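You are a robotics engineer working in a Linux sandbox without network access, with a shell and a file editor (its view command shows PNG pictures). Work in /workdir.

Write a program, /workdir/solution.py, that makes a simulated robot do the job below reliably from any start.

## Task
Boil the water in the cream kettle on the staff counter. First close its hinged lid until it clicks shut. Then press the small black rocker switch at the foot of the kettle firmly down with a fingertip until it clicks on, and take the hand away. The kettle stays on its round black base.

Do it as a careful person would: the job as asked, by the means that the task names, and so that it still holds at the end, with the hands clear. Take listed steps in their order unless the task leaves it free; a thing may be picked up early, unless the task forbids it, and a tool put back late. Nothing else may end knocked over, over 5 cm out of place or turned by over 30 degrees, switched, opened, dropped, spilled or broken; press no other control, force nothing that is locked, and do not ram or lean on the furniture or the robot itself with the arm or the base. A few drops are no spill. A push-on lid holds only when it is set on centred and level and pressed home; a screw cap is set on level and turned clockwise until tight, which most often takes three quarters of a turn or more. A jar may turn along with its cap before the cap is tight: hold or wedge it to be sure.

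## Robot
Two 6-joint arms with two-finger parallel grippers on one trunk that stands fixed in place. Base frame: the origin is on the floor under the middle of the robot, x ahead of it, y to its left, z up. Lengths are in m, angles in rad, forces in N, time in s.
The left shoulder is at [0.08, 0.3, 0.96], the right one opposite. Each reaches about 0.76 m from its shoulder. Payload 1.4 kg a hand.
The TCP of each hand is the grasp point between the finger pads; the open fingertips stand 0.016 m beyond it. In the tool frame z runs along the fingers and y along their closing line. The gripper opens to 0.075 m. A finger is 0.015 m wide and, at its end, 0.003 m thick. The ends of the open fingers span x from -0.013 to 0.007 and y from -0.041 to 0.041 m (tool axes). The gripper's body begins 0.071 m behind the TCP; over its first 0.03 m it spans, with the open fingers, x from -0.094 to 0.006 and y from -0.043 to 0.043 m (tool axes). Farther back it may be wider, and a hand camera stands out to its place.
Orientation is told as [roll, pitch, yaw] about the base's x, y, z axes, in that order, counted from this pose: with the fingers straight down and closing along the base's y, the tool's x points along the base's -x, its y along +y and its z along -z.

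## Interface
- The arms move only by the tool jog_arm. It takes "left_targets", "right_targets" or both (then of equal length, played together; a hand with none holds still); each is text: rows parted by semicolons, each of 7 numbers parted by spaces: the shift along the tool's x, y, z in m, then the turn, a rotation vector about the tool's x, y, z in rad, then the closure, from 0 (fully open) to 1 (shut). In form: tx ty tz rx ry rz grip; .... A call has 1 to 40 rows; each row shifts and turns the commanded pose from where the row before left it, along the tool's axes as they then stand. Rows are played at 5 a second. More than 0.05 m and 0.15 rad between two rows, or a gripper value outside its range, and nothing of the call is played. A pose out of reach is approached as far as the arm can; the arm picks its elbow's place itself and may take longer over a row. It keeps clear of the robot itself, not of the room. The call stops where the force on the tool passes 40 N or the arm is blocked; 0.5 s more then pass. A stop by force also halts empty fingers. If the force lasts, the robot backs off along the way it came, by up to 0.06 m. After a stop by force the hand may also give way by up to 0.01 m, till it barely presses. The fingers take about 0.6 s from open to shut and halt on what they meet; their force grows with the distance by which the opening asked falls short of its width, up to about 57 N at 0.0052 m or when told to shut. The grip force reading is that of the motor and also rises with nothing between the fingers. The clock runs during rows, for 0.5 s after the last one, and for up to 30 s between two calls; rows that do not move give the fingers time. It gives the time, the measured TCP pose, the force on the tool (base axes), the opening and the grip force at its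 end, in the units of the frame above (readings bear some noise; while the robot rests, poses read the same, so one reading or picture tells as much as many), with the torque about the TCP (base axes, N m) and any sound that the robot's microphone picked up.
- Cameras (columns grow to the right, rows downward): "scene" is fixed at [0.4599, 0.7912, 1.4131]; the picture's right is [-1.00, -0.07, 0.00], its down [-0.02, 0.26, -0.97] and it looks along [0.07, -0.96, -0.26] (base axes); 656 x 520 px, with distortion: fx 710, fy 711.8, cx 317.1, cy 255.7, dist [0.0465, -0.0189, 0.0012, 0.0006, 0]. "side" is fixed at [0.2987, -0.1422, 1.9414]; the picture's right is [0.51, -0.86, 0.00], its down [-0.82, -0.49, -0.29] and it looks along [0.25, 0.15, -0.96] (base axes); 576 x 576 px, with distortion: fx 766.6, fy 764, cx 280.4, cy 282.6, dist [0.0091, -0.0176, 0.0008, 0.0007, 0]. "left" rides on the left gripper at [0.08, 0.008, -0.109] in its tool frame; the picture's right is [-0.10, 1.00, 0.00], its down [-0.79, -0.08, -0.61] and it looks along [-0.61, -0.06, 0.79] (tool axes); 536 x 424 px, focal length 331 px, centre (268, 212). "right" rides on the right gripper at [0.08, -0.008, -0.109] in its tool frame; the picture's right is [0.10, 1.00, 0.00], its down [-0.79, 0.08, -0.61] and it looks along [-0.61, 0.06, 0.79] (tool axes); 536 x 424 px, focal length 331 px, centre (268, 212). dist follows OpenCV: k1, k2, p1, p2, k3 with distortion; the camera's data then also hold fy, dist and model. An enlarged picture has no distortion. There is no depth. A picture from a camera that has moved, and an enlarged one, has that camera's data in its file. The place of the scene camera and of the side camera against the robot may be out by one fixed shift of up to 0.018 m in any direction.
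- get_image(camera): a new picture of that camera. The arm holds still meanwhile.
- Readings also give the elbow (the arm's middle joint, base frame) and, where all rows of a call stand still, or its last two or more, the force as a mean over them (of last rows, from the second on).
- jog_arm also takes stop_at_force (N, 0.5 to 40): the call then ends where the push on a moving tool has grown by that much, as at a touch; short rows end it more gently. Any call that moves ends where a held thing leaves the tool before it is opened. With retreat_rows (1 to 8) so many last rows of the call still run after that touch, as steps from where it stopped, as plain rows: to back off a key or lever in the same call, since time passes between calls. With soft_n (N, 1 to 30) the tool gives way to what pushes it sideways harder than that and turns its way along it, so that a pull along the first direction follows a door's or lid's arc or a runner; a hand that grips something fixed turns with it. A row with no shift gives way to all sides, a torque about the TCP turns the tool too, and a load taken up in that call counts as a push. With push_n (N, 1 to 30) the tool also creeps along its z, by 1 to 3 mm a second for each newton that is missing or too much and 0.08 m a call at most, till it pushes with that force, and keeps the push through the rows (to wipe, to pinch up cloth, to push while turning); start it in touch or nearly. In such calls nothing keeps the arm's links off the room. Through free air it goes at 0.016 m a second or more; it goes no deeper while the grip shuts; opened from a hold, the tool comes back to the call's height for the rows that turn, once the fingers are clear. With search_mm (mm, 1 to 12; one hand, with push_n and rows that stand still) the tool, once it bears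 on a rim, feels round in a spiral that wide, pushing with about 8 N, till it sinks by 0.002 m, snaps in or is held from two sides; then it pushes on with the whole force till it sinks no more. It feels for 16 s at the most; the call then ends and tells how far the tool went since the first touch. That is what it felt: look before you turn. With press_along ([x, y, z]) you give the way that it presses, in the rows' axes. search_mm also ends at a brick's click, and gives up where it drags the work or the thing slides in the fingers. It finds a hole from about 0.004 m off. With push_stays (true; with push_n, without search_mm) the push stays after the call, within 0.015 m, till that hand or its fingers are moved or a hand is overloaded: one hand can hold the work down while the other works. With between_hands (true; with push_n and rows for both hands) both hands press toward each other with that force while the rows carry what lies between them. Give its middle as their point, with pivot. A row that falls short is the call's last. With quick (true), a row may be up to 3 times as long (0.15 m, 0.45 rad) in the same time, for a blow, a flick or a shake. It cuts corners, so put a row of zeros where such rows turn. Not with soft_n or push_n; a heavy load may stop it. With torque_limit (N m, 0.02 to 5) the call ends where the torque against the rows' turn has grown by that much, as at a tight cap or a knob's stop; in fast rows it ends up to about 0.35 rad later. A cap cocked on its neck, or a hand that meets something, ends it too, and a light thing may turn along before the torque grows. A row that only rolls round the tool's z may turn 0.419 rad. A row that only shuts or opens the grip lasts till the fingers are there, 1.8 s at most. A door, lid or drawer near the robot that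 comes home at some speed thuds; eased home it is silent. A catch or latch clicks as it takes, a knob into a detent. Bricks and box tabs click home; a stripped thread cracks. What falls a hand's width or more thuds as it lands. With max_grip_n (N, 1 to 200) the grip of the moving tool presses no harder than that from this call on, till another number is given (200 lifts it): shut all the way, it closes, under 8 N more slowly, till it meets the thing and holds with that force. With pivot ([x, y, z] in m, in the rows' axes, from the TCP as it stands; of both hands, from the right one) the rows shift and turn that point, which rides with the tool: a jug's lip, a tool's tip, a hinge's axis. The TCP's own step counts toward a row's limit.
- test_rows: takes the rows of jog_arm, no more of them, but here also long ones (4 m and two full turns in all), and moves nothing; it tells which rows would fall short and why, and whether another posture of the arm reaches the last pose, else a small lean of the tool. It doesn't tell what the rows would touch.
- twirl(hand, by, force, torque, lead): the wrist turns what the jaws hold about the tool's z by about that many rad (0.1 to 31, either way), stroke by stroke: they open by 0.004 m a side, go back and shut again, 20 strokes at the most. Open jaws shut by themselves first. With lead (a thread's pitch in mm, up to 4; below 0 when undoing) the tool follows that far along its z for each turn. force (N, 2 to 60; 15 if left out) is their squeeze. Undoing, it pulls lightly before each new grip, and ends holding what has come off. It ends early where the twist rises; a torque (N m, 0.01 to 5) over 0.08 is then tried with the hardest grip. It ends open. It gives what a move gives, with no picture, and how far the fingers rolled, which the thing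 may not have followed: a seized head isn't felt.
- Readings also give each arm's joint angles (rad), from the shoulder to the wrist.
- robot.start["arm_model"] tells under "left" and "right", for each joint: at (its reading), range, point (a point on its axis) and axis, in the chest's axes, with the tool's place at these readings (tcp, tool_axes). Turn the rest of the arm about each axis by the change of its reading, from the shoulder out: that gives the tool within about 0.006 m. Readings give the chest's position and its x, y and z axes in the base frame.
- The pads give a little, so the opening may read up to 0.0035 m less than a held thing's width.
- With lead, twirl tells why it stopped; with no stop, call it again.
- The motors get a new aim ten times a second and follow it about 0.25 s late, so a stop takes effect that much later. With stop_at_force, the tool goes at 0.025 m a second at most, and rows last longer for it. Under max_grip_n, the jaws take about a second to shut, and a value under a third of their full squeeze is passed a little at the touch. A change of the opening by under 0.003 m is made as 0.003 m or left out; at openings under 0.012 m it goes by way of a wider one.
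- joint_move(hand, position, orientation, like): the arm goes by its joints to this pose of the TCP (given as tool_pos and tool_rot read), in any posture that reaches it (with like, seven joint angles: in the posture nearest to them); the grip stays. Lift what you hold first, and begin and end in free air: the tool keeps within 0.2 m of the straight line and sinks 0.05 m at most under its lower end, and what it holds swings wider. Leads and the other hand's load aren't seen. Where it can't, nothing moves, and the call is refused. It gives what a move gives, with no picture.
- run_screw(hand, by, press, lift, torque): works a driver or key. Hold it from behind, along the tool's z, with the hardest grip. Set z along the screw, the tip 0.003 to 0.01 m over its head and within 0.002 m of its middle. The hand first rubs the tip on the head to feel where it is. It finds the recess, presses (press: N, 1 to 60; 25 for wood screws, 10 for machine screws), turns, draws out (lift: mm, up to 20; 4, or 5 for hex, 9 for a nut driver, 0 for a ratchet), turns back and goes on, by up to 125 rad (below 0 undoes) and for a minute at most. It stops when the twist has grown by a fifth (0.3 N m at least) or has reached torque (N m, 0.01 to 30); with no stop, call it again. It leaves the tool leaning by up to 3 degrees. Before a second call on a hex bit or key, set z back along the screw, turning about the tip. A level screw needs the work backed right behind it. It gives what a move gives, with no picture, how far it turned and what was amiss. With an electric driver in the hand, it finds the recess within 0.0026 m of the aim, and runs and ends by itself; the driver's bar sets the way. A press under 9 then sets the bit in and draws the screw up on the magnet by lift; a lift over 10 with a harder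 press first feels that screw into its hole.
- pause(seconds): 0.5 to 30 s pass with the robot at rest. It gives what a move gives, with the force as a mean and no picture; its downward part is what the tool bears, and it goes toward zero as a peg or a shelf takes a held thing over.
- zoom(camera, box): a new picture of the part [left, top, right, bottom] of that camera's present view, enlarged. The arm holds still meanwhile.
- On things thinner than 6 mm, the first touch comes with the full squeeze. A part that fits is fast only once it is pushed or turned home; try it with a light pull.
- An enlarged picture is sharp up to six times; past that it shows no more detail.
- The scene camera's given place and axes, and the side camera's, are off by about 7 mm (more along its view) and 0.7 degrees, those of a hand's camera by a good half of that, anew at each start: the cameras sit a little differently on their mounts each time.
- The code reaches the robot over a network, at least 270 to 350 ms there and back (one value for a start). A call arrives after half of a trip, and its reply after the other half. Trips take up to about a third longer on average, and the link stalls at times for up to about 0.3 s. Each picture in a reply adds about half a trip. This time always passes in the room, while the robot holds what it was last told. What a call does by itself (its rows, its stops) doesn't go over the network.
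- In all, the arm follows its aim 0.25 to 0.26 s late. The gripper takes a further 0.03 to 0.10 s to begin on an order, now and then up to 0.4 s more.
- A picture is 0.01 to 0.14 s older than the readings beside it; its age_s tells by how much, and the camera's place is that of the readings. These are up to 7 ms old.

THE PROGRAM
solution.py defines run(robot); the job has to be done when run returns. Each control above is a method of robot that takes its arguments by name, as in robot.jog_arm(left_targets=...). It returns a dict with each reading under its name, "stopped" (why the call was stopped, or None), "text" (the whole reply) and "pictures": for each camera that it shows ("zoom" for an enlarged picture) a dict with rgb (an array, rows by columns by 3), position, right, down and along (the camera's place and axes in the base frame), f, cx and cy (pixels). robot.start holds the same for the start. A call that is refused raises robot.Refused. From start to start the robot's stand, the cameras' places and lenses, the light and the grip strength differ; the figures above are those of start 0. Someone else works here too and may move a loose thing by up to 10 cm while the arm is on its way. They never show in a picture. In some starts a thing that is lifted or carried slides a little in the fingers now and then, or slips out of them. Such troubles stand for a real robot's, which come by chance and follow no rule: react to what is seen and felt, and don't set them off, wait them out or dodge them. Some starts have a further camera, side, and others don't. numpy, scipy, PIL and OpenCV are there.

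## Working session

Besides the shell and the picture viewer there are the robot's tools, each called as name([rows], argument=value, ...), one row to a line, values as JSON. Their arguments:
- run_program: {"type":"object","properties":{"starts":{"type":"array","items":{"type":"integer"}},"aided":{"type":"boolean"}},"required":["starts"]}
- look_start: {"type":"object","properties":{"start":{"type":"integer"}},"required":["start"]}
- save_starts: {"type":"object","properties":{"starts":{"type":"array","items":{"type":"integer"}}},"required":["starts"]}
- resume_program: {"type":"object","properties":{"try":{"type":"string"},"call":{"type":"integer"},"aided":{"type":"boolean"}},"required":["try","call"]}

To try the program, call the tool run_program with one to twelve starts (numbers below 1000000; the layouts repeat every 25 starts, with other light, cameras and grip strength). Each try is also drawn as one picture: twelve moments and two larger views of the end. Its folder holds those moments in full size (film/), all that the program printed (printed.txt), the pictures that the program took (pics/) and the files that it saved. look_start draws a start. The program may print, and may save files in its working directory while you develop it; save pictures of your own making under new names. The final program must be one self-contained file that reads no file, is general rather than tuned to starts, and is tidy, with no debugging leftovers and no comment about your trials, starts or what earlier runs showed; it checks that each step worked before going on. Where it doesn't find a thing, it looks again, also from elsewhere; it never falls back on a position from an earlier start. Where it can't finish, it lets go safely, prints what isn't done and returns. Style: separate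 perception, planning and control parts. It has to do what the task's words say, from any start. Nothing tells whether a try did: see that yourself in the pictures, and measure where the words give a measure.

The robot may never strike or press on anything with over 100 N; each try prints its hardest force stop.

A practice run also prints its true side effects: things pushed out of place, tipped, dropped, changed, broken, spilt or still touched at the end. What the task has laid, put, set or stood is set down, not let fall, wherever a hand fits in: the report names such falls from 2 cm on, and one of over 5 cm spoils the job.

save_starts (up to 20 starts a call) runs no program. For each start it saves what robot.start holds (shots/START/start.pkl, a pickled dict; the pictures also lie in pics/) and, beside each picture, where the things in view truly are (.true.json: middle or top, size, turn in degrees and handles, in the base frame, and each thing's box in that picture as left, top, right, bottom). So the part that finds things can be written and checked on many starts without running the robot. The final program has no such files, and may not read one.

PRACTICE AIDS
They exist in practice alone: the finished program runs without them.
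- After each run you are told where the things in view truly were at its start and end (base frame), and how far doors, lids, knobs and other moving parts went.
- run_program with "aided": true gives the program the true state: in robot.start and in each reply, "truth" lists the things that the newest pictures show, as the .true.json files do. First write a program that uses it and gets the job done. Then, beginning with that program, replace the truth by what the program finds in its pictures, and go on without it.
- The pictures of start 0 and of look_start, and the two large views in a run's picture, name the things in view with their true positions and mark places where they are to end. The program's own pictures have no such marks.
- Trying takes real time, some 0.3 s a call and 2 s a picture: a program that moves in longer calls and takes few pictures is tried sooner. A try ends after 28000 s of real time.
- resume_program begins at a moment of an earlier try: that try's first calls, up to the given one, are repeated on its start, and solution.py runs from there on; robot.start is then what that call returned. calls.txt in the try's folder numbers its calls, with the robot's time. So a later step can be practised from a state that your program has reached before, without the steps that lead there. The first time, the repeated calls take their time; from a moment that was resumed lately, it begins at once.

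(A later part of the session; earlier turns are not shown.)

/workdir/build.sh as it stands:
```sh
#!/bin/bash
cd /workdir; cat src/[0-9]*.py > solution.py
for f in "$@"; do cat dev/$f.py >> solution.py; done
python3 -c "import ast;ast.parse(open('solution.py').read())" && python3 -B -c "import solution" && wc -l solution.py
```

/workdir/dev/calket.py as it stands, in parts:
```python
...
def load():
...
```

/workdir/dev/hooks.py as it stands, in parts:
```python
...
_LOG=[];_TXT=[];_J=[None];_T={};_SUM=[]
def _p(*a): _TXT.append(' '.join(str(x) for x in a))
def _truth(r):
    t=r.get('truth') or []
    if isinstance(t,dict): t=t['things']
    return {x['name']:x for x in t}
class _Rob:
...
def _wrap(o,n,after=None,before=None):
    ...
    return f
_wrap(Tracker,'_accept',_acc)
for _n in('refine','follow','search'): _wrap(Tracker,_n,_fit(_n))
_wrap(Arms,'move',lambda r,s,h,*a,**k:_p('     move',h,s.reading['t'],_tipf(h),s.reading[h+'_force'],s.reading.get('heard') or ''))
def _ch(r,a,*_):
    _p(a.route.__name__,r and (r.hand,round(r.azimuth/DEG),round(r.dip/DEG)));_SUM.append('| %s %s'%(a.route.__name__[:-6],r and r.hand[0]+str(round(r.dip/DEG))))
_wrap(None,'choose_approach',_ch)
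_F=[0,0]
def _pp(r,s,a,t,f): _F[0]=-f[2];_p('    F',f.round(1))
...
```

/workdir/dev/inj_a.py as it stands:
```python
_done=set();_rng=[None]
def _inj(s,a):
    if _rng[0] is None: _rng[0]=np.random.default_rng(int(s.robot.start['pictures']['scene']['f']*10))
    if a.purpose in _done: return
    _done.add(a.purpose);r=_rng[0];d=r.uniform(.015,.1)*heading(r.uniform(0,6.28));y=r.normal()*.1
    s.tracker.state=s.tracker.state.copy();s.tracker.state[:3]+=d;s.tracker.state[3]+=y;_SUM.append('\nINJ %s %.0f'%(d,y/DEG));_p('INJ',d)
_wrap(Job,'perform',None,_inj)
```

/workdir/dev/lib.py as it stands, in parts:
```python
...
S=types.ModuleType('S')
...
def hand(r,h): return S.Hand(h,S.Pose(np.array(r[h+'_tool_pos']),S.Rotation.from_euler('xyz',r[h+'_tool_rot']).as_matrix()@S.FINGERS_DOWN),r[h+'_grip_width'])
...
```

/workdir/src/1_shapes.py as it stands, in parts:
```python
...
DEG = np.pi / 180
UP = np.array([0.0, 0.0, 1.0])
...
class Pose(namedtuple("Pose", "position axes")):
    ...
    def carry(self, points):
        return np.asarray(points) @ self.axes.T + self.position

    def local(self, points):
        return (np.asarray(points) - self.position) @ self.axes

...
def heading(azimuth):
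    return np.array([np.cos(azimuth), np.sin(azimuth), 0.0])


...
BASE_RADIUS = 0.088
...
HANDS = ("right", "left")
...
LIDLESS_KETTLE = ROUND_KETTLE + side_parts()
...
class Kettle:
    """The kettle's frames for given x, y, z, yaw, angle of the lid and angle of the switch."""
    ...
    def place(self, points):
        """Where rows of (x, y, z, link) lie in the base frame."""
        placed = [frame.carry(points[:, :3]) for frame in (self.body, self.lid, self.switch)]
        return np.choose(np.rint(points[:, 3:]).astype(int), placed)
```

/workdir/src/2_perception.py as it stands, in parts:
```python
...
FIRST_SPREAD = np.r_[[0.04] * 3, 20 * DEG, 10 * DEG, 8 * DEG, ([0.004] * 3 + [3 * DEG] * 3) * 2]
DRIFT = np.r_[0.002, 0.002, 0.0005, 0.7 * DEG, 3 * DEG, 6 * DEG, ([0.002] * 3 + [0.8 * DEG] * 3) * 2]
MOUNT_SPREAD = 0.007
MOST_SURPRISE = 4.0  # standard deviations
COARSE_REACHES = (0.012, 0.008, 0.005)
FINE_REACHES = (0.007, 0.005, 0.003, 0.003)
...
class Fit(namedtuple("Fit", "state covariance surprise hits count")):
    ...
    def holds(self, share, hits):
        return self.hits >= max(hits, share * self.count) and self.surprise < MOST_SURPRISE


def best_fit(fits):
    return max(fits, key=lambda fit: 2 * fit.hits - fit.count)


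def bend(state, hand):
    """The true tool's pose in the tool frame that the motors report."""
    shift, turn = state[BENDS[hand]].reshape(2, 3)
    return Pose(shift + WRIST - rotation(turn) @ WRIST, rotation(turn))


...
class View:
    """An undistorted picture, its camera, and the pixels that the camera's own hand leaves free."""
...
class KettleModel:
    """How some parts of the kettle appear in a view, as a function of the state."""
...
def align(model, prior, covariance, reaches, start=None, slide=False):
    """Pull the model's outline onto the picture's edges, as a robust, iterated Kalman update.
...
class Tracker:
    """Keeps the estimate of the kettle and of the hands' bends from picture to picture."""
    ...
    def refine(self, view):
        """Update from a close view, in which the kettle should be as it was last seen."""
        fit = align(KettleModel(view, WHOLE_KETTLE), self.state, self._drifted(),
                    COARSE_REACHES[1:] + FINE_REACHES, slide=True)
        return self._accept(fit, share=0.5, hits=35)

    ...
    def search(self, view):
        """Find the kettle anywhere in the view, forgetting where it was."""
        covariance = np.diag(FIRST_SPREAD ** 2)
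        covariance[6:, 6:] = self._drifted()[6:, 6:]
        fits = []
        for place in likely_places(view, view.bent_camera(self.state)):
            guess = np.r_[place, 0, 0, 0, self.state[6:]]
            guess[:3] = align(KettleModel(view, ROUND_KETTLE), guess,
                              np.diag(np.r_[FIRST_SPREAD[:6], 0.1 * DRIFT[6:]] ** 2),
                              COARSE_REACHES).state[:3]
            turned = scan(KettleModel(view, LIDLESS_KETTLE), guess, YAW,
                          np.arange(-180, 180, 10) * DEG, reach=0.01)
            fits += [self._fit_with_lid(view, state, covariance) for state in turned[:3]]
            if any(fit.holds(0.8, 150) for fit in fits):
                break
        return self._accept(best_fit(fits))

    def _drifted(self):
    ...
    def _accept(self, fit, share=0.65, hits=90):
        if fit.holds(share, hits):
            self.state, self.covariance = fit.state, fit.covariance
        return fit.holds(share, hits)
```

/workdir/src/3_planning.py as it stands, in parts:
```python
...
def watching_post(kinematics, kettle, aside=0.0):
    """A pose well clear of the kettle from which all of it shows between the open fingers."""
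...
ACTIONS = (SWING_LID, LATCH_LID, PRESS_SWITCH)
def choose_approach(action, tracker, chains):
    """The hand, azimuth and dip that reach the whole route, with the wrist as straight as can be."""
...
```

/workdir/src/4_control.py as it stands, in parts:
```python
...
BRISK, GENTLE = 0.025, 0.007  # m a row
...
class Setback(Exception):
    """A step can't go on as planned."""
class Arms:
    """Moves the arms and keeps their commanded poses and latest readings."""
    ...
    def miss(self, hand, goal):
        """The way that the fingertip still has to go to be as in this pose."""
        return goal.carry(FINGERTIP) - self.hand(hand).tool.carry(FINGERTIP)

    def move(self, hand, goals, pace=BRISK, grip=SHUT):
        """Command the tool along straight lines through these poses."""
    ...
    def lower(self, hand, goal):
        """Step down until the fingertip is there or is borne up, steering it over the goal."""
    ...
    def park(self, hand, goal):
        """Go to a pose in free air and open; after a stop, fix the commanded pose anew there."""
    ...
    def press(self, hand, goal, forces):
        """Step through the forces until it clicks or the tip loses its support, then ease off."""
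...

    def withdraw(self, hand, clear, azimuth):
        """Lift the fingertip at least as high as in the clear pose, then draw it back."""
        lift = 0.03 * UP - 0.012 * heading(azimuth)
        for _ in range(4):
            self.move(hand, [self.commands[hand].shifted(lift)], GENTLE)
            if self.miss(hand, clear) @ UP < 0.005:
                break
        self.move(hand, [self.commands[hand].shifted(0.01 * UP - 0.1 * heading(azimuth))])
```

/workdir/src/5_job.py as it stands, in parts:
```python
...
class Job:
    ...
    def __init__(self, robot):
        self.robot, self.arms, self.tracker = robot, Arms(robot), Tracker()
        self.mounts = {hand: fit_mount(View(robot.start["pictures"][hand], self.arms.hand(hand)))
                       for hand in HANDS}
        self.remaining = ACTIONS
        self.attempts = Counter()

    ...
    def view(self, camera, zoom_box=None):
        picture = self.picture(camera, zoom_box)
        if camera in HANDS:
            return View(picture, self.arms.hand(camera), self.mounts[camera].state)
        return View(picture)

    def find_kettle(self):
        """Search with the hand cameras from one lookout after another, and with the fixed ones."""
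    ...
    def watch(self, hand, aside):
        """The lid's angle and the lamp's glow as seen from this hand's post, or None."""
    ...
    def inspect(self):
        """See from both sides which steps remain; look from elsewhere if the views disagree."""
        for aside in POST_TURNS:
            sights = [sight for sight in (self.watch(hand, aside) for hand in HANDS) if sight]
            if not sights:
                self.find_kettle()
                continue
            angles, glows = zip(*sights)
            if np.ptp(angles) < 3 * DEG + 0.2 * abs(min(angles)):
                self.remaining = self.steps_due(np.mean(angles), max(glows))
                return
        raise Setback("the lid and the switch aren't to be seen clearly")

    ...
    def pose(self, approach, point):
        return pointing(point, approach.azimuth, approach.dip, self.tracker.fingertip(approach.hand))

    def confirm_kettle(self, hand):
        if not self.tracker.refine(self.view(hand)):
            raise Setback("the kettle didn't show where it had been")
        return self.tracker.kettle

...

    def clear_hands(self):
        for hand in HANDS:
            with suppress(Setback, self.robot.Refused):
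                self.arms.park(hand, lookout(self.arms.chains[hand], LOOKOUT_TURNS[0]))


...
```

```bash
cd /workdir && awk '/latch_route .*left/,/switch_route/' runs/010_start11/trace.txt | cut -c1-150 | head -28; cd dev && cat > t6.py <<'E'
from lib import *
import collections,copy
rng=np.random.default_rng(0);C=collections.Counter()
for f in sorted(glob.glob('/workdir/runs/009*/log.pkl')):
    L=pickle.load(open(f,'rb'));seq=[]
    for n,k,r in L:
        if 't' in r: st=r
        if n in('get_image','zoom'): cam=k['camera'];pic=r['pictures'][cam if n=='get_image' else 'zoom']
        if n=='fit': seq.append((k['name'],S.View(pic,hand(st,cam),k['mounts'][cam]),k['state']))
    T=S.Tracker();stage=0
    def tip(v,s): return S.Kettle(s).body.local(v.hand.tool.carry(S.bend(s,v.hand.name).carry(S.FINGERTIP)))
    for i,(n,v,s) in enumerate(seq):
        if n=='refine' and seq[i-1][0]!='refine':
            stage+=1
            for skip in(0,1):
              for k in range(20):
                U=copy.deepcopy(T);m=rng.uniform(.005,.1);U.state[:3]+=m*S.heading(rng.uniform(0,6.28));U.state[3]+=rng.normal()*.05
                ok=all(U.refine(seq[j][1]) for j in range(i+skip,i+(2 if stage==1 else 3)))
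                e=np.linalg.norm(tip(seq[i+1][1],U.state)-tip(seq[i+1][1],seq[i+1][2]))
                C[stage,skip,'rej' if not ok else 'good' if e<.005 else 'BAD']+=1
                if ok and e>.005: print(f[14:25],stage,skip,'move %.0f err %.0f'%(m*1e3,e*1e3),U.last[2:])
        getattr(T,n)(v)
for k in sorted(C): print(k,C[k])
E
python3 t6.py; cat > inj_b.py <<'E'
_deaf={'n':0}
_press=Arms.press
def _dp(s,h,g,f):
    _deaf['on']=True
    try: _press(s,h,g,f)
    finally: _deaf['on']=False
Arms.press=_dp
def _ga(s,n):
    def f(**k):
        r=dict(getattr(s.r,n)(**k));_LOG.append((n,k,r));_T.update(_truth(r))
        if _deaf.get('on') and r.pop('heard',None): _SUM.append('(click %.1f)'%_F[0])
        return r
    return f
_Rob.__getattr__=_ga
_ri=_Rob.__init__
def _ni(s,r):
    _ri(s,r);s.start['pictures']={k:v for k,v in r.start['pictures'].items() if k!='side'}
_Rob.__init__=_ni
_se=Tracker.search
def _ns(s,v):
    _deaf['n']+=1
    return _deaf['n']>2 and _se(s,v)
Tracker.search=_ns
E
cd ..; ./build.sh hooks inj_b
```

```text
latch_route ('left', -21, 20)
     move left 68.2 [ 56.9 101.5 267.1] [-2.8, -0.3, -1.1] 
   refine left f331 True 96/136 s1.6 [0.691 0.053 0.864] [90.9  4.   0.4] [1. 5. 4.] [ 0.9  4.4 -7. ] glow 0 tip [ 58.6 102.1 260.5] true 2.9 0.0
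     move left 70.8 [ 27.7  22.  250.5] [-11.9, 4.8, -7.6] 
   refine left f331 True 138/170 s1.1 [0.69  0.051 0.865] [90.7  4.7  0.5] [2. 7. 5.] [ 0.7  4.4 -6.6] glow 0 tip [ 31.7  20.4 249.2] true 2.9 0.0
     move left 72.7 [ 24.8  21.  240.1] [9.2, -2.6, 4.9] 
     move left 73.7 [ 24.7  20.4 228.4] [8.6, -2.8, 4.9] 
   refine right f331 True 266/291 s0.7 [0.691 0.052 0.865] [90.7  2.8  0.9] [-1.  7. -6.] [ 0.8 -2.8  0.2] glow 3 tip [-167.7  257.2  222.1] true 2.9 
    F [ 0.  -0.2 -2. ]
     move left 76.0 [ 24.5  23.5 225.8] [8.6, -2.3, 7.0] 
    F [ 0.  -0.3 -4. ]
     move left 77.7 [ 24.9  23.8 223.6] [-8.2, 3.8, -2.5] 
    F [ 0.  -0.5 -6. ]
     move left 79.4 [ 24.9  24.5 222.3] [-7.7, 3.0, 0.6] 
    F [ 0.  -0.6 -8. ]
     move left 81.3 [ 25.7  25.9 220.3] [-8.9, 2.9, 2.0] 
    F [  0.   -0.8 -10. ]
     move left 83.0 [ 30.3  27.7 215.1] [-0.9, 0.7, 7.7] click
     move left 84.9 [ 27.2  21.4 231. ] [2.6, -0.5, -0.5] 
     move left 86.8 [ 29.8  34.3 269.7] [-9.8, 4.2, -5.4] 
     move left 88.7 [ 65.  128.3 267.5] [6.2, -2.7, 5.3] 
     move left 90.9 [112.2 263.3 194.4] [5.2, -3.0, 4.1] 
     move right 92.2 [-129.   246.1  223.4] [-5.0, -3.8, -6.1] 
   follow right f331 True 275/318 s0.5 [0.69  0.052 0.865] [90.7 -1.   1.8] [-1.  7. -6.] [ 1.  -2.6  0.3] glow 4 tip [-130.4  245.4  223.5] true -0.0
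   follow right f535 True 410/482 s0.3 [0.69  0.052 0.865] [90.8 -0.5  4. ] [-1.  7. -6.] [ 1.1 -2.5  0.3] glow 6 tip [-129.9  245.8  223.6] true -0.0
     move left 94.5 [112.4 263.  194.4] [2.8, -0.5, 2.9] 
   follow left f331 True 244/262 s0.9 [0.69  0.052 0.865] [90.5  0.9  1.9] [2. 7. 2.] [ 1.1  3.4 -7.1] glow 2 tip [109.  261.7 198.1] true -0.0 0.0
   follow left f541 True 371/409 s0.4 [0.689 0.053 0.865] [90.6  0.6  0.8] [2. 7. 2.] [ 1.2  3.6 -7.3] glow 4 tip [108.8 260.9 198.2] true -0.0 0.0
009_start10 1 0 move 17 err 9 (np.float64(1.5928222657098778), 94, 123)
009_start10 1 1 move 15 err 11 (np.float64(1.5106385743790012), 85, 123)
009_start10 2 0 move 28 err 26 (np.float64(2.3337870427172183), 222, 248)
009_start10 2 0 move 19 err 13 (np.float64(1.4516038477920836), 229, 254)
009_start10 2 1 move 21 err 18 (np.float64(1.9553105256224503), 230, 264)
009_start10 2 1 move 35 err 8 (np.float64(2.9041972167294148), 181, 255)
009_start10 2 1 move 13 err 10 (np.float64(1.7679040069121696), 181, 264)
009_start10 2 1 move 12 err 12 (np.float64(1.2550260219779454), 226, 250)
009_start3/ 1 0 move 7 err 6 (np.float64(0.9007329709908947), 82, 124)
009_start3/ 1 0 move 9 err 6 (np.float64(1.1614814443216392), 84, 123)
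009_start3/ 1 0 move 20 err 6 (np.float64(1.6926139188255735), 80, 121)
009_start3/ 1 0 move 22 err 9 (np.float64(1.241761323826297), 80, 124)
009_start3/ 1 1 move 20 err 12 (np.float64(2.454201563620348), 68, 126)
009_start3/ 1 1 move 21 err 5 (np.float64(3.087421602982238), 86, 120)
009_start3/ 1 1 move 26 err 12 (np.float64(1.827161473220193), 64, 124)
009_start3/ 1 1 move 23 err 20 (np.float64(1.1652725144741456), 58, 115)
009_start3/ 2 0 move 30 err 27 (np.float64(2.251814876752428), 184, 291)
009_start3/ 2 0 move 30 err 21 (np.float64(3.1726631320304364), 223, 299)
009_start3/ 2 1 move 31 err 22 (np.float64(3.2440848494108554), 277, 298)
009_start3/ 2 1 move 19 err 16 (np.float64(2.6437667170717196), 256, 299)
009_start3/ 2 1 move 26 err 14 (np.float64(2.868262629308656), 252, 337)
009_start3/ 2 1 move 32 err 27 (np.float64(2.0767892641701264), 176, 288)
009_start3/ 2 1 move 42 err 36 (np.float64(3.924541805100539), 171, 308)
009_start3/ 2 1 move 17 err 16 (np.float64(2.7740841312883373), 224, 298)
009_start3/ 3 0 move 27 err 11 (np.float64(2.8743404269207344), 247, 302)
009_start3/ 3 0 move 7 err 9 (np.float64(0.6588008775024242), 180, 334)
009_start4/ 1 0 move 49 err 35 (np.float64(1.7796821123188589), 65, 123)
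009_start4/ 1 0 move 24 err 11 (np.float64(1.9067811920594524), 90, 118)
009_start4/ 1 0 move 30 err 14 (np.float64(1.0143291189098456), 85, 116)
009_start4/ 1 1 move 41 err 22 (np.float64(3.190268858639496), 57, 113)
009_start4/ 1 1 move 6 err 6 (np.float64(0.7992748771695202), 111, 120)
009_start4/ 2 0 move 23 err 18 (np.float64(2.023000993353003), 263, 288)
009_start4/ 2 0 move 28 err 17 (np.float64(2.843449744353551), 264, 287)
009_start4/ 3 0 move 19 err 10 (np.float64(2.1174650825759094), 201, 266)
009_start4/ 3 1 move 27 err 12 (np.float64(2.07326987102221), 146, 264)
009_start5/ 1 1 move 25 err 13 (np.float64(1.9838006845719485), 66, 111)
009_start5/ 1 1 move 11 err 8 (np.float64(1.1620404366103017), 79, 116)
009_start5/ 2 0 move 33 err 23 (np.float64(1.5082281045395705), 135, 259)
009_start5/ 2 0 move 12 err 10 (np.float64(1.302375499041569), 237, 263)
009_start5/ 2 0 move 24 err 13 (np.float64(1.6840670336643297), 240, 256)
009_start5/ 2 0 move 9 err 5 (np.float64(0.7210646909376647), 241, 259)
009_start5/ 2 1 move 25 err 23 (np.float64(2.2596130147272024), 233, 252)
009_start5/ 2 1 move 13 err 7 (np.float64(1.389344541874423), 224, 258)
009_start5/ 2 1 move 49 err 40 (np.float64(3.5589425132610124), 168, 260)
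009_start5/ 2 1 move 28 err 15 (np.float64(1.5783793205957173), 133, 252)
009_start5/ 3 1 move 20 err 11 (np.float64(1.664883130049267), 164, 284)
009_start5/ 3 1 move 15 err 10 (np.float64(1.7007145162376671), 225, 279)
009_start5/ 3 1 move 18 err 10 (np.float64(1.7183816337175921), 199, 277)
009_start6/ 1 0 move 32 err 21 (np.float64(1.8774120722290086), 64, 123)
009_start6/ 1 0 move 6 err 8 (np.float64(1.223474470444954), 72, 132)
009_start6/ 1 0 move 35 err 9 (np.float64(1.4968717997857997), 81, 126)
009_start6/ 2 0 move 12 err 6 (np.float64(1.6949613567873614), 229, 291)
009_start6/ 2 1 move 19 err 13 (np.float64(2.0154988291141547), 261, 290)
009_start6/ 2 1 move 34 err 29 (np.float64(3.0222697306679813), 195, 281)
009_start6/ 3 0 move 20 err 8 (np.float64(1.4974175424720944), 158, 309)
009_start6/ 3 0 move 37 err 13 (np.float64(0.4399155523965157), 151, 295)
009_start7/ 1 0 move 23 err 8 (np.float64(1.4419018236837546), 96, 122)
009_start7/ 1 1 move 31 err 26 (np.float64(2.7868522030270033), 68, 134)
009_start7/ 1 1 move 99 err 101 (np.float64(2.3974976486180544), 42, 80)
009_start7/ 1 1 move 34 err 16 (np.float64(3.467546347759353), 74, 118)
009_start7/ 1 1 move 22 err 10 (np.float64(2.2901526134992722), 96, 120)
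009_start7/ 2 1 move 11 err 9 (np.float64(1.1354975287240374), 239, 261)
009_start7/ 2 1 move 12 err 5 (np.float64(1.8135764420207492), 242, 275)
009_start7/ 2 1 move 13 err 11 (np.float64(1.4803800412018777), 239, 259)
009_start7/ 2 1 move 9 err 6 (np.float64(1.1130598469150847), 237, 259)
009_start8/ 1 0 move 21 err 7 (np.float64(1.7511396086827), 92, 125)
009_start8/ 1 0 move 14 err 9 (np.float64(1.0077381478604446), 100, 124)
009_start8/ 1 0 move 35 err 22 (np.float64(1.7011166903326833), 63, 118)
009_start8/ 1 1 move 44 err 31 (np.float64(2.537090041920039), 59, 117)
009_start8/ 2 0 move 13 err 8 (np.float64(1.575141078112776), 250, 277)
009_start8/ 2 0 move 16 err 12 (np.float64(2.4108082019962502), 252, 280)
009_start8/ 2 0 move 23 err 7 (np.float64(2.1111854343482133), 199, 284)
009_start8/ 2 1 move 39 err 35 (np.float64(1.1806458868153735), 130, 258)
009_start8/ 2 1 move 22 err 7 (np.float64(2.341071898863979), 188, 285)
009_start8/ 2 1 move 11 err 7 (np.float64(2.2450225570186184), 143, 262)
009_start8/ 2 1 move 21 err 9 (np.float64(1.7787185431098953), 192, 274)
009_start8/ 2 1 move 19 err 14 (np.float64(2.1850559351389403), 250, 278)
009_start8/ 2 1 move 28 err 21 (np.float64(1.969615253420606), 175, 279)
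009_start8/ 2 1 move 13 err 8 (np.float64(1.819453031505595), 244, 272)
009_start8/ 3 0 move 32 err 10 (np.float64(2.665568744181476), 254, 291)
009_start8/ 3 1 move 28 err 10 (np.float64(1.7814811556704047), 157, 278)
009_start9/ 1 0 move 32 err 18 (np.float64(1.35511693809455), 62, 119)
009_start9/ 1 0 move 25 err 8 (np.float64(1.6065067910577018), 106, 122)
009_start9/ 1 0 move 46 err 6 (np.float64(1.9176203937573104), 98, 121)
009_start9/ 1 0 move 36 err 22 (np.float64(1.3351011169270088), 58, 115)
009_start9/ 1 0 move 37 err 13 (np.float64(1.2487627844712936), 70, 127)
009_start9/ 1 1 move 22 err 13 (np.float64(2.1962890046251538), 92, 122)
009_start9/ 2 0 move 33 err 12 (np.float64(2.5819363925071586), 177, 247)
009_start9/ 2 0 move 19 err 17 (np.float64(1.684284919826265), 233, 253)
009_start9/ 2 1 move 20 err 19 (np.float64(2.0325395731013316), 222, 275)
009_start9/ 2 1 move 24 err 20 (np.float64(2.0680465610192775), 229, 257)
009_start9/ 2 1 move 37 err 31 (np.float64(2.9925472520269545), 236, 260)
(1, 0, 'BAD') 20
(1, 0, 'good') 18
(1, 0, 'rej') 122
(1, 1, 'BAD') 15
(1, 1, 'good') 13
(1, 1, 'rej') 132
(2, 0, 'BAD') 16
(2, 0, 'good') 16
(2, 0, 'rej') 128
(2, 1, 'BAD') 30
(2, 1, 'good') 9
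(2, 1, 'rej') 121
(3, 0, 'BAD') 6
(3, 0, 'good') 32
(3, 0, 'rej') 122
(3, 1, 'BAD') 5
(3, 1, 'good') 27
(3, 1, 'rej') 128
976 solution.py
```

run_program(starts=[15,16,17], aided=true)

```text
start 15: the program ran to its end; ended at 120 s after 86 calls; force stops 0; side effects: none; picture: runs/011_start15/film.png
truly, at the start (base frame, m): kettle lid middle [0.691, -0.003, 1.132], turned to 81.8 degrees (shut 0.0, open 82.0); kettle switch middle [0.593, -0.005, 0.898], turned to -0.0 degrees (shut 0.0, open 14.0); mug middle [0.72, -0.3, 0.907], turned -155.0 degrees; mug middle [0.72, -0.45, 0.907], turned -129.0 degrees; microwave timer dial middle [0.74, 0.427, 0.957], turned to 0.0 degrees (shut 0.0, open 300.0); kettle base middle [0.69, 0.05, 0.871], turned -90.0 degrees; microwave power dial middle [0.74, 0.427, 1.054], turned to 180.0 degrees (shut 0.0, open 180.0); kettle middle [0.69, 0.019, 0.974], turned -90.0 degrees
truly, at the end (base frame, m): kettle lid middle [0.691, 0.047, 1.075], turned to -0.0 degrees (shut 0.0, open 82.0); kettle switch middle [0.595, -0.005, 0.889], turned to 14.0 degrees (shut 0.0, open 14.0); kettle middle [0.69, 0.019, 0.974], turned -90.0 degrees; kettle base middle [0.69, 0.05, 0.871], turned -90.0 degrees; mug middle [0.72, -0.3, 0.907], turned -155.0 degrees; microwave power dial middle [0.74, 0.427, 1.054], turned to 180.0 degrees (shut 0.0, open 180.0)
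truly, parts that move: kettle lid turns from 0 (shut) to 82 (open) degrees: 81.8 at the start, -0 to 81.8 on the way, -0 at the end; kettle switch turns from 0 (shut) to 14 (open) degrees: -0 at the start, -0 to 14 on the way, 14 at the end; microwave timer dial turns from 0 (shut) to 300 (open) degrees: 0 at the start, 0 to 0 on the way, 0 at the end; microwave power dial turns from 0 (shut) to 180 (open) degrees: 180 at the start, 180 to 180 on the way, 180 at the end
While trying to swing the lid down, the right arm stopped: out of reach; looking again.
While trying to press the lid shut, the left arm stopped: stopped in row 4 (left hand): the arm was blocked (hand on something outside); the commanded pose is now the measured one; looking again.
Done: the lid is latched, the kettle is switched on and the hands are clear.
| swing r10 | latch l20 [ 24.8  17.7 224.6] (click 6.0) | switch r48 sw[110.3  -0.5  40.2] (click 1.5) 18.0N c0 sw[110.5   0.2  32. ] t 118.8

start 16: the program ran to its end; ended at 111 s after 86 calls; force stops 0; side effects: none; picture: runs/011_start16/film.png
truly, at the start (base frame, m): kettle lid middle [0.691, -0.053, 1.132], turned to 81.8 degrees (shut 0.0, open 82.0); kettle switch middle [0.593, -0.055, 0.898], turned to -0.0 degrees (shut 0.0, open 14.0); mug middle [0.72, -0.35, 0.907], turned -155.0 degrees; microwave timer dial middle [0.74, 0.377, 0.957], turned to 0.0 degrees (shut 0.0, open 300.0); mug middle [0.72, -0.5, 0.907], turned -129.0 degrees; microwave power dial middle [0.74, 0.377, 1.054], turned to 180.0 degrees (shut 0.0, open 180.0); kettle middle [0.69, -0.031, 0.974], turned -90.0 degrees; kettle base middle [0.69, 0.0, 0.871], turned -90.0 degrees; spoon drawer middle [0.718, 0.55, 0.718],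 slid to 0.0 (shut 0.0, open 0.36)
truly, at the end (base frame, m): kettle lid middle [0.691, -0.003, 1.075], turned to -0.0 degrees (shut 0.0, open 82.0); kettle switch middle [0.595, -0.055, 0.889], turned to 14.0 degrees (shut 0.0, open 14.0); kettle middle [0.69, -0.031, 0.974], turned -90.0 degrees; kettle base middle [0.69, 0.0, 0.871], turned -90.0 degrees; mug middle [0.72, -0.35, 0.907], turned -155.0 degrees; microwave power dial middle [0.74, 0.377, 1.054], turned to 180.0 degrees (shut 0.0, open 180.0); microwave timer dial middle [0.74, 0.377, 0.957], turned to 0.0 degrees (shut 0.0, open 300.0)
truly, parts that move: kettle lid turns from 0 (shut) to 82 (open) degrees: 81.8 at the start, -0 to 81.8 on the way, -0 at the end; kettle switch turns from 0 (shut) to 14 (open) degrees: -0 at the start, -0 to 14 on the way, 14 at the end; microwave timer dial turns from 0 (shut) to 300 (open) degrees: 0 at the start, 0 to 0 on the way, 0 at the end; microwave power dial turns from 0 (shut) to 180 (open) degrees: 180 at the start, 180 to 180 on the way, 180 at the end; spoon drawer slides from 0 (shut) to 360 (open) mm: 0 at the start, 0 to 0 on the way, 0 at the end
While trying to press the lid shut, the left arm stopped: stopped in row 4 (left hand): the arm was blocked (hand on something outside); the commanded pose is now the measured one; looking again.
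Done: the lid is latched, the kettle is switched on and the hands are clear.
| swing r15 | latch l20 [ 24.4  18.1 223.6] (click 10.0) | switch r48 sw[108.5  -0.   42.1] (click 7.5) 18.0N c0 sw[111.    1.   32.8] t 109.4

start 17: the program ran to its end; ended at 126 s after 88 calls; force stops 0; side effects: none; picture: runs/011_start17/film.png
truly, at the start (base frame, m): kettle lid middle [0.691, -0.053, 1.132], turned to 81.8 degrees (shut 0.0, open 82.0); kettle switch middle [0.593, -0.055, 0.898], turned to -0.0 degrees (shut 0.0, open 14.0); mug middle [0.72, -0.35, 0.907], turned -155.0 degrees; microwave timer dial middle [0.74, 0.377, 0.957], turned to 0.0 degrees (shut 0.0, open 300.0); mug middle [0.72, -0.5, 0.907], turned -129.0 degrees; microwave power dial middle [0.74, 0.377, 1.054], turned to 180.0 degrees (shut 0.0, open 180.0); kettle middle [0.69, -0.031, 0.974], turned -90.0 degrees; kettle base middle [0.69, 0.0, 0.871], turned -90.0 degrees; spoon drawer middle [0.718, 0.55, 0.718], slid to 0.0 (shut 0.0, open 0.36)
truly, at the end (base frame, m): kettle lid middle [0.691, -0.003, 1.075], turned to -0.0 degrees (shut 0.0, open 82.0); kettle switch middle [0.595, -0.055, 0.889], turned to 14.0 degrees (shut 0.0, open 14.0); kettle middle [0.69, -0.031, 0.974], turned -90.0 degrees; kettle base middle [0.69, 0.0, 0.871], turned -90.0 degrees; microwave power dial middle [0.74, 0.377, 1.054], turned to 180.0 degrees (shut 0.0, open 180.0); mug middle [0.72, -0.35, 0.907], turned -155.0 degrees; microwave timer dial middle [0.74, 0.377, 0.957], turned to 0.0 degrees (shut 0.0, open 300.0)
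truly, parts that move: kettle lid turns from 0 (shut) to 82 (open) degrees: 81.8 at the start, -0 to 81.8 on the way, -0 at the end; kettle switch turns from 0 (shut) to 14 (open) degrees: -0 at the start, -0 to 14 on the way, 14 at the end; microwave timer dial turns from 0 (shut) to 300 (open) degrees: 0 at the start, 0 to 0 on the way, 0 at the end; microwave power dial turns from 0 (shut) to 180 (open) degrees: 180 at the start, 180 to 180 on the way, 180 at the end; spoon drawer slides from 0 (shut) to 360 (open) mm: 0 at the start, 0 to 0 on the way, 0 at the end
Done: the lid is latched, the kettle is switched on and the hands are clear.
FAIL-search | swing r15 | latch l15 [ 24.4  18.2 226.2] (click 8.0) 20.0N c0 [ 27.2  19.4 221.8] | switch r48 sw[109.3   0.3  41.1] (click 3.0) 18.0N c0 sw[110.1  -0.9  31.7] t 124.7
```

```bash
cd /workdir && sed -n 1,24p runs/011_start15/trace.txt | cut -c1-150; grep -A12 -B8 'blocked' runs/011_start15/trace.txt | cut -c1-110 | head -30; cd dev; python3 - <<'E'
from lib import *
for f in sorted(glob.glob('/workdir/runs/0[01][019]_*/log.pkl')):
    L=pickle.load(open(f,'rb'))
    q=[(min(r[h+'_joint angles'][3] for h in S.HANDS),r['t']) for n,k,r in L if 't' in r]
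    print(f[14:25],sorted(q)[:3])
    for n,k,r in L:
        for key in r:
            if 'reach' in key: print(r['t'],key,r[key],r['right_joint angles'],len(list(k.values())[0].split(';')),r['text'][:300])
E
```

```text
     move right 3.2 [ 401.4 -140.9 1061.7] [3.2, 0.4, 0.7] 
     move left 6.0 [ 402.1  141.1 1061.8] [2.9, -1.0, 1.6] 
   search None f710 True 163/168 s0.9 [0.669 0.053 0.849] [89.  79.   0.6] [0. 0. 0.] [0. 0. 0.] glow 1 tip None true 81.8 -0.0
     move right 10.7 [-144.5  240.4  211.1] [-5.0, -3.8, -5.3] 
   follow right f331 True 180/206 s2.2 [0.669 0.054 0.85 ] [89.2 88.9  1. ] [2. 1. 1.] [ 0.8  6.7 -0.2] glow 2 tip [-155.7  256.8  196.2] true 81.8 -0
   follow right f433 True 217/256 s0.9 [0.669 0.053 0.85 ] [89.5 86.6  1.8] [3. 2. 3.] [ 0.9  6.7 -0.3] glow 3 tip [-153.   256.6  194.3] true 81.8 -0
     move left 13.0 [102.  263.7 210.5] [-6.3, 1.2, -5.9] 
   follow left f331 True 217/307 s2.1 [0.671 0.051 0.848] [89.5 75.9  1.5] [ 1. -1. -7.] [ 2.6 -1.9  3.1] glow 1 tip [ 95.9 270.7 221. ] true 81.8 -0.
   follow left f431 True 266/396 s0.9 [0.672 0.05  0.848] [89.4 77.7  1.8] [ 2. -1. -9.] [ 2.5 -2.   3.3] glow 2 tip [ 96.6 273.3 222.1] true 81.8 -0.
swing_route ('right', 29, 10)
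     move right 16.8 [-142.9  118.6  306. ] [0.3, 1.1, 3.3] 
   refine right f331 True 66/84 s2.2 [0.675 0.051 0.849] [90.4 80.2  1.9] [5. 5. 2.] [0.8 8.1 0.1] glow 0 tip [-138.3  130.2  299.8] true 81.8 -0.0
     move right 20.0 [-97.6  31.9 302.7] [-13.0, -4.6, -7.5] 
   refine right f331 True 91/118 s1.5 [0.676 0.052 0.85 ] [90.9 81.2  1.9] [9. 5. 2.] [ 1.2  8.1 -0.4] glow 0 tip [-100.3   33.1  297.8] true 81.8 -0.
     move right 25.6 [  3.7  30.4 248. ] [4.4, 2.3, 2.9] 
     move right 27.5 [ -0.2  39.3 280.6] [4.5, 2.1, 1.5] 
   !! move the right arm stopped: out of reach
     move right 32.5 [-142.1  268.   183.4] [5.0, 2.9, 3.0] 
   follow right f331 True 159/216 s2.3 [0.673 0.051 0.851] [90.7  5.5  2.3] [9. 5. 0.] [ 1.7  5.9 -0.3] glow 2 tip [-144.6  259.9  189.2] true 2.8 0.0
   follow right f546 True 273/353 s1.2 [0.672 0.052 0.851] [90.5  4.3  3.2] [9. 5. 3.] [ 1.6  5.8 -0.7] glow 2 tip [-144.4  256.3  187. ] true 2.8 0.0
     move left 35.9 [ 98.9 268.6 221. ] [-4.5, 1.2, -4.9] 
   follow left f331 True 227/315 s1.0 [0.674 0.051 0.852] [90.   0.7  1.3] [  5.  -6. -13.] [ 2.  -2.7  2.6] glow 2 tip [ 96.3 274.3 220.8] true 2.8 0
   follow left f548 True 384/468 s2.0 [0.678 0.05  0.852] [89.8  2.1  0. ] [ 13.  -6. -13.] [ 1.9 -3.9  2.3] glow 2 tip [ 97.6 281.7 218.4] true 2.8 0
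latch_route ('left', -22, 20)
     move left 58.3 [ 27.8  20.7 213.9] [-0.6, 3.6, 11.2] 
    F [ -0.   -1.1 -14. ]
     move left 60.0 [ 27.5  20.6 212.9] [0.1, 3.5, 12.3] 
    F [ -0.   -1.3 -16. ]
     move left 61.7 [ 27.3  21.  212.4] [-1.9, 4.3, 12.5] 
    F [ -0.   -1.4 -18. ]
     move left 63.4 [ 27.6  21.7 209.2] [4.3, 3.0, 18.0] 
    F [ -0.   -1.6 -20. ]
   !! move the left arm stopped: stopped in row 4 (left hand): the arm was blocked (hand on something outside)
   !! press the left arm stopped: stopped in row 4 (left hand): the arm was blocked (hand on something outside
     move left 67.6 [ 31.3  28.8 228.1] [-2.5, 1.2, -2.2] 
     move left 69.5 [ 33.9  36.5 260.8] [-4.0, 1.0, -4.1] 
     move left 71.3 [ 70.3 127.3 286.7] [8.7, -2.5, 6.0] 
     move left 73.6 [ 95.7 272.3 223.9] [1.7, -0.2, -0.1] 
     move right 75.8 [-146.7  253.1  187.3] [-2.7, -0.5, -2.8] 
   follow right f331 True 227/271 s0.3 [0.68  0.047 0.852] [89.4 -0.3  0.5] [8. 2. 9.] [ 1.9  5.1 -0. ] glow 2
   follow right f556 True 366/436 s0.3 [0.68  0.047 0.852] [89.4  0.2  1.6] [8. 2. 9.] [ 1.9  5.1 -0.1] glow 3
     move left 78.3 [ 93.8 267.7 224.4] [3.8, -0.8, 2.8] 
   follow left f331 True 292/322 s1.0 [0.682 0.046 0.852] [89.3 -0.2 -0.2] [ 11.  -5. -11.] [ 1.9 -4.1  2.3] g
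   follow left f543 True 441/503 s1.0 [0.683 0.045 0.853] [89.4  0.1  0.3] [14. -5. -9.] [ 1.9 -4.6  2.5] glow
switch_route ('right', 29, 48)
     move right 81.7 sw[193.1   0.1 119.7] [-9.5, -6.1, -4.8] 
009_start10 [(0.681, 27.3), (0.834, 25.4), (0.836, 58.3)]
009_start3/ [(0.798, 27.3), (0.873, 40.7), (0.876, 59.2)]
009_start4/ [(0.34, 30.6), (0.621, 28.7), (0.735, 64.6)]
009_start5/ [(0.251, 28.2), (0.59, 26.3), (0.693, 24.4)]
009_start6/ [(0.518, 41.5), (0.586, 60.4), (0.613, 43.3)]
009_start7/ [(0.456, 27.7), (0.651, 25.9), (0.716, 60.0)]
009_start8/ [(0.574, 27.8), (0.588, 42.2), (0.642, 43.9)]
009_start9/ [(0.438, 29.0), (0.637, 27.1), (0.714, 25.0)]
010_start11 [(0.59, 42.3), (0.625, 86.8), (0.674, 70.8)]
010_start12 [(0.508, 72.0), (0.527, 42.7), (0.545, 90.9)]
010_start13 [(0.74, 44.9), (0.798, 75.8), (0.813, 77.5)]
010_start14 [(0.501, 42.9), (0.508, 72.7), (0.517, 92.1)]
011_start15 [(0.304, 29.4), (0.552, 27.5), (0.679, 25.6)]
29.4 right hand out of reach, approached as far as the arm can row 5 (row 5: the arm is stretched; short by 0.005 m and 0.0 rad) [0.557, 0.864, 0.0, 0.304, 0.567, 1.609, -0.002] 5 t: 29.4
left_tool_pos: [0.4008, 0.1601, 1.0752]
left_tool_rot: [0.0, -0.667, -0.387]
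left_force: [-3.2, 0.8, -2.7]
left_torque: [-0.02, -0.07, 0.02]
left_grip_width: 0.0749
left_finger_force: 0.1
left_joint angles: [0.391, -0.033, 0.0, 1.573, 0.934, 1.573, 0.002]
left_elbow: [0.071, 0.2959, 1.2242]

011_start16 [(0.499, 26.9), (0.524, 65.5), (0.689, 41.9)]
011_start17 [(0.314, 36.5), (0.59, 34.6), (0.709, 32.8)]
```

```bash
cd /workdir && cat > dev/ed.py <<'E'
def sub(p,*pairs):
    s=open(p).read()
    for a,b in pairs:
        assert a in s,(p,a)
        s=s.replace(a,b)
    open(p,'w').write(s)
def between(p,a,b,new):
    s=open(p).read();i=s.index(a);j=s.index(b,i);open(p,'w').write(s[:i]+new+s[j:])
E
python3 -B - <<'E'
from dev.ed import *
p='src/2_perception.py'
sub(p,('''        return self._accept(best_fit(fits))
''','''        found = self._accept(best_fit(fits))
        if found and view.hand is None:
            self.doubt_place()  # The fixed cameras' own places are only roughly known.
        return found

    def has_stayed(self, view):
        """Whether a hand that has rested since its last view still sees the kettle at its place."""
        fit = align(KettleModel(view, LIDLESS_KETTLE), self.state, self.covariance + np.diag(SHOVE ** 2),
                    COARSE_REACHES + FINE_REACHES, slide=True)
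        x, y, _, yaw = (fit.state - self.state)[:4]
        return fit.holds(share=0.5, hits=60) and np.linalg.norm([x, y, BASE_RADIUS * yaw]) < MOST_SHIFT

    def doubt_place(self):
        self.covariance[:4, :4] += np.diag(FIRST_SPREAD[:4] ** 2)
'''),
('MOUNT_SPREAD =','SHOVE = np.r_[0.03, 0.03, 0.001, 10 * DEG, 0.0, 6 * DEG, ([0.0] * 3 + [0.1 * DEG] * 3) * 2]\nMOST_SHIFT = 0.007\nMOUNT_SPREAD ='))
p='src/5_job.py'
between(p,'    def confirm_kettle','    def clear_hands','''    def confirm_kettle(self, hand, closely=True):
        """Have the resting hand check that the kettle has stayed, and this one refine its place."""
        stayed = all(self.tracker.has_stayed(self.view(other)) for other in self.watchers if other != hand)
        if not stayed or (closely and not self.tracker.refine(self.view(hand))):
            self.tracker.doubt_place()
            raise Setback("the kettle didn't show where it had been")
        return self.tracker.kettle

    def perform(self, action):
        """Do one step with a fingertip, correcting the route on the way in, and come away again."""
        approach = choose_approach(action, self.tracker, self.arms.chains)
        if approach is None:
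            raise Setback("neither hand reached")
        hand, azimuth, _ = approach
        route = action.route(self.tracker.kettle, azimuth)
        try:
            self.arms.move(hand, [self.pose(approach, route.entry)])
            route = action.route(self.confirm_kettle(hand), azimuth)
            self.arms.move(hand, [self.pose(approach, route.hover)], 2 * GENTLE)
            route = action.route(self.confirm_kettle(hand), azimuth)
            stroke = [self.pose(approach, point) for point in route.stroke]
            if action.forces is None:
                self.arms.move(hand, stroke, GENTLE)
            else:
                self.arms.lower(hand, stroke[-1])
                self.arms.press(hand, stroke[-1], action.forces(self.confirm_kettle(hand, closely=False)))
        finally:
            self.arms.withdraw(hand, self.pose(approach, route.stroke[-1]), azimuth)
            self.arms.park(hand, watching_post(self.arms.chains[hand], self.tracker.kettle))

''')
sub(p,('''            sights = [sight for sight in (self.watch(hand, aside) for hand in HANDS) if sight]
            if not sights:
                self.find_kettle()
                continue
            angles, glows = zip(*sights)
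''','''            sights = {hand: self.watch(hand, aside) for hand in HANDS}
            self.watchers = [hand for hand in HANDS if sights[hand]]
            if not self.watchers:
                self.find_kettle()
                continue
            angles, glows = zip(*(sights[hand] for hand in self.watchers))
'''),('''        self.remaining = ACTIONS
''','''        self.watchers = []
        self.remaining = ACTIONS
'''))
sub('src/4_control.py',('def withdraw(self, hand, clear, azimuth):\n        """Lift the fingertip at least as high as in the clear pose, then draw it back."""','def withdraw(self, hand, touching, azimuth):\n        """Lift the fingertip until it is well above the touching pose, then draw it back."""'),
("self.miss(hand, clear) @ UP < 0.005","self.miss(hand, touching) @ UP < -0.01"))
sub('dev/hooks.py',("_wrap(Tracker,'_accept',_acc)","""_wrap(Tracker,'_accept',_acc)
_A=[0];_wrap(None,'align',lambda r,*a,**k:_A.__setitem__(0,r))
def _hs(r,s,v):
    d=(_A[0].state-s.state);_p('   stayed',v.hand.name,bool(r),'%d/%d'%_A[0][3:],'%.1f'%(1e3*np.linalg.norm([d[0],d[1],.088*d[3]])),(d[:3]*1e3).round(1),round(d[3]/DEG,1))
    _LOG.append(('fit',{'name':'has_stayed','ok':bool(r),'state':_A[0].state,'mounts':{h:m.state for h,m in _J[0].mounts.items()}},{}))
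    if not r: _SUM.append('MOVED')
_wrap(Tracker,'has_stayed',_hs)"""))
sub('dev/inj_a.py',("int(s.robot.start['pictures']['scene']['f']*10)","int(s.robot.start['pictures']['scene']['rgb'].sum())"),("r.uniform(.015,.1)","r.choice([.012,.02,.03,.07,.1,.1])"),("r.normal()*.1","r.normal()*.05"))
E
./build.sh hooks inj_a; cd dev; cat > t7.py <<'E'
from lib import *
import collections,copy
rng=np.random.default_rng(0);C=collections.Counter();A=[0];al=S.align
def a2(*a,**k): A[0]=al(*a,**k);return A[0]
S.align=a2
for f in sorted(glob.glob('/workdir/runs/009*/log.pkl')):
    L=pickle.load(open(f,'rb'));seq=[]
    for n,k,r in L:
        if 't' in r: st=r
        if n in('get_image','zoom'): cam=k['camera'];pic=r['pictures'][cam if n=='get_image' else 'zoom']
        if n=='fit': seq.append((k['name'],S.View(pic,hand(st,cam),k['mounts'][cam]),k['state']))
    T=S.Tracker()
    for i,(n,v,s) in enumerate(seq):
        if n=='refine' and seq[i-1][0]=='refine' and seq[i-1][1].hand.name!=v.hand.name:
            print(T.has_stayed(v),(A[0].state-T.state)[:4]*[1e3,1e3,1e3,57],A[0][3:],end=' ')
            for k in range(20):
                U=copy.deepcopy(T);m=rng.uniform(.01,.1 if k%2 else .03);U.state[:3]+=m*S.heading(rng.uniform(0,6.28))
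                if U.has_stayed(v): print('MISSED %.0f'%(m*1e3),A[0][3:],end=' ')
            print();continue
        getattr(T,n)(v)
E
python3 t7.py
```

```text
985 solution.py
True [-1.943 -1.393 -0.072 -0.054] (201, 215) 
True [ 0.966 -1.058 -0.002  0.24 ] (218, 261) 
True [-0.028  0.166 -0.    -0.077] (262, 273) 
True [ 0.269 -0.582  0.006  0.056] (230, 269) 
True [ 0.074  0.587  0.01  -0.01 ] (238, 251) 
True [-0.162 -0.288 -0.012 -0.087] (208, 237) 
True [ 0.756  0.302 -0.018 -0.202] (208, 222) 
True [ 0.561  0.04  -0.023 -0.001] (209, 255) 
True [-0.06   0.287 -0.018 -0.054] (253, 260) 
True [ 0.624 -0.528 -0.023  0.087] (225, 262) 
True [ 0.098 -0.255 -0.032  0.085] (213, 224) 
True [-0.    -0.224 -0.012  0.043] (206, 240) 
True [-0.536  0.852 -0.027 -0.108] (235, 242) 
True [-0.139 -0.361 -0.034  0.   ] (217, 244) 
True [-0.651 -0.491 -0.039 -0.043] (208, 221) 
True [ 0.74  -0.139 -0.011  0.121] (202, 238) 
```

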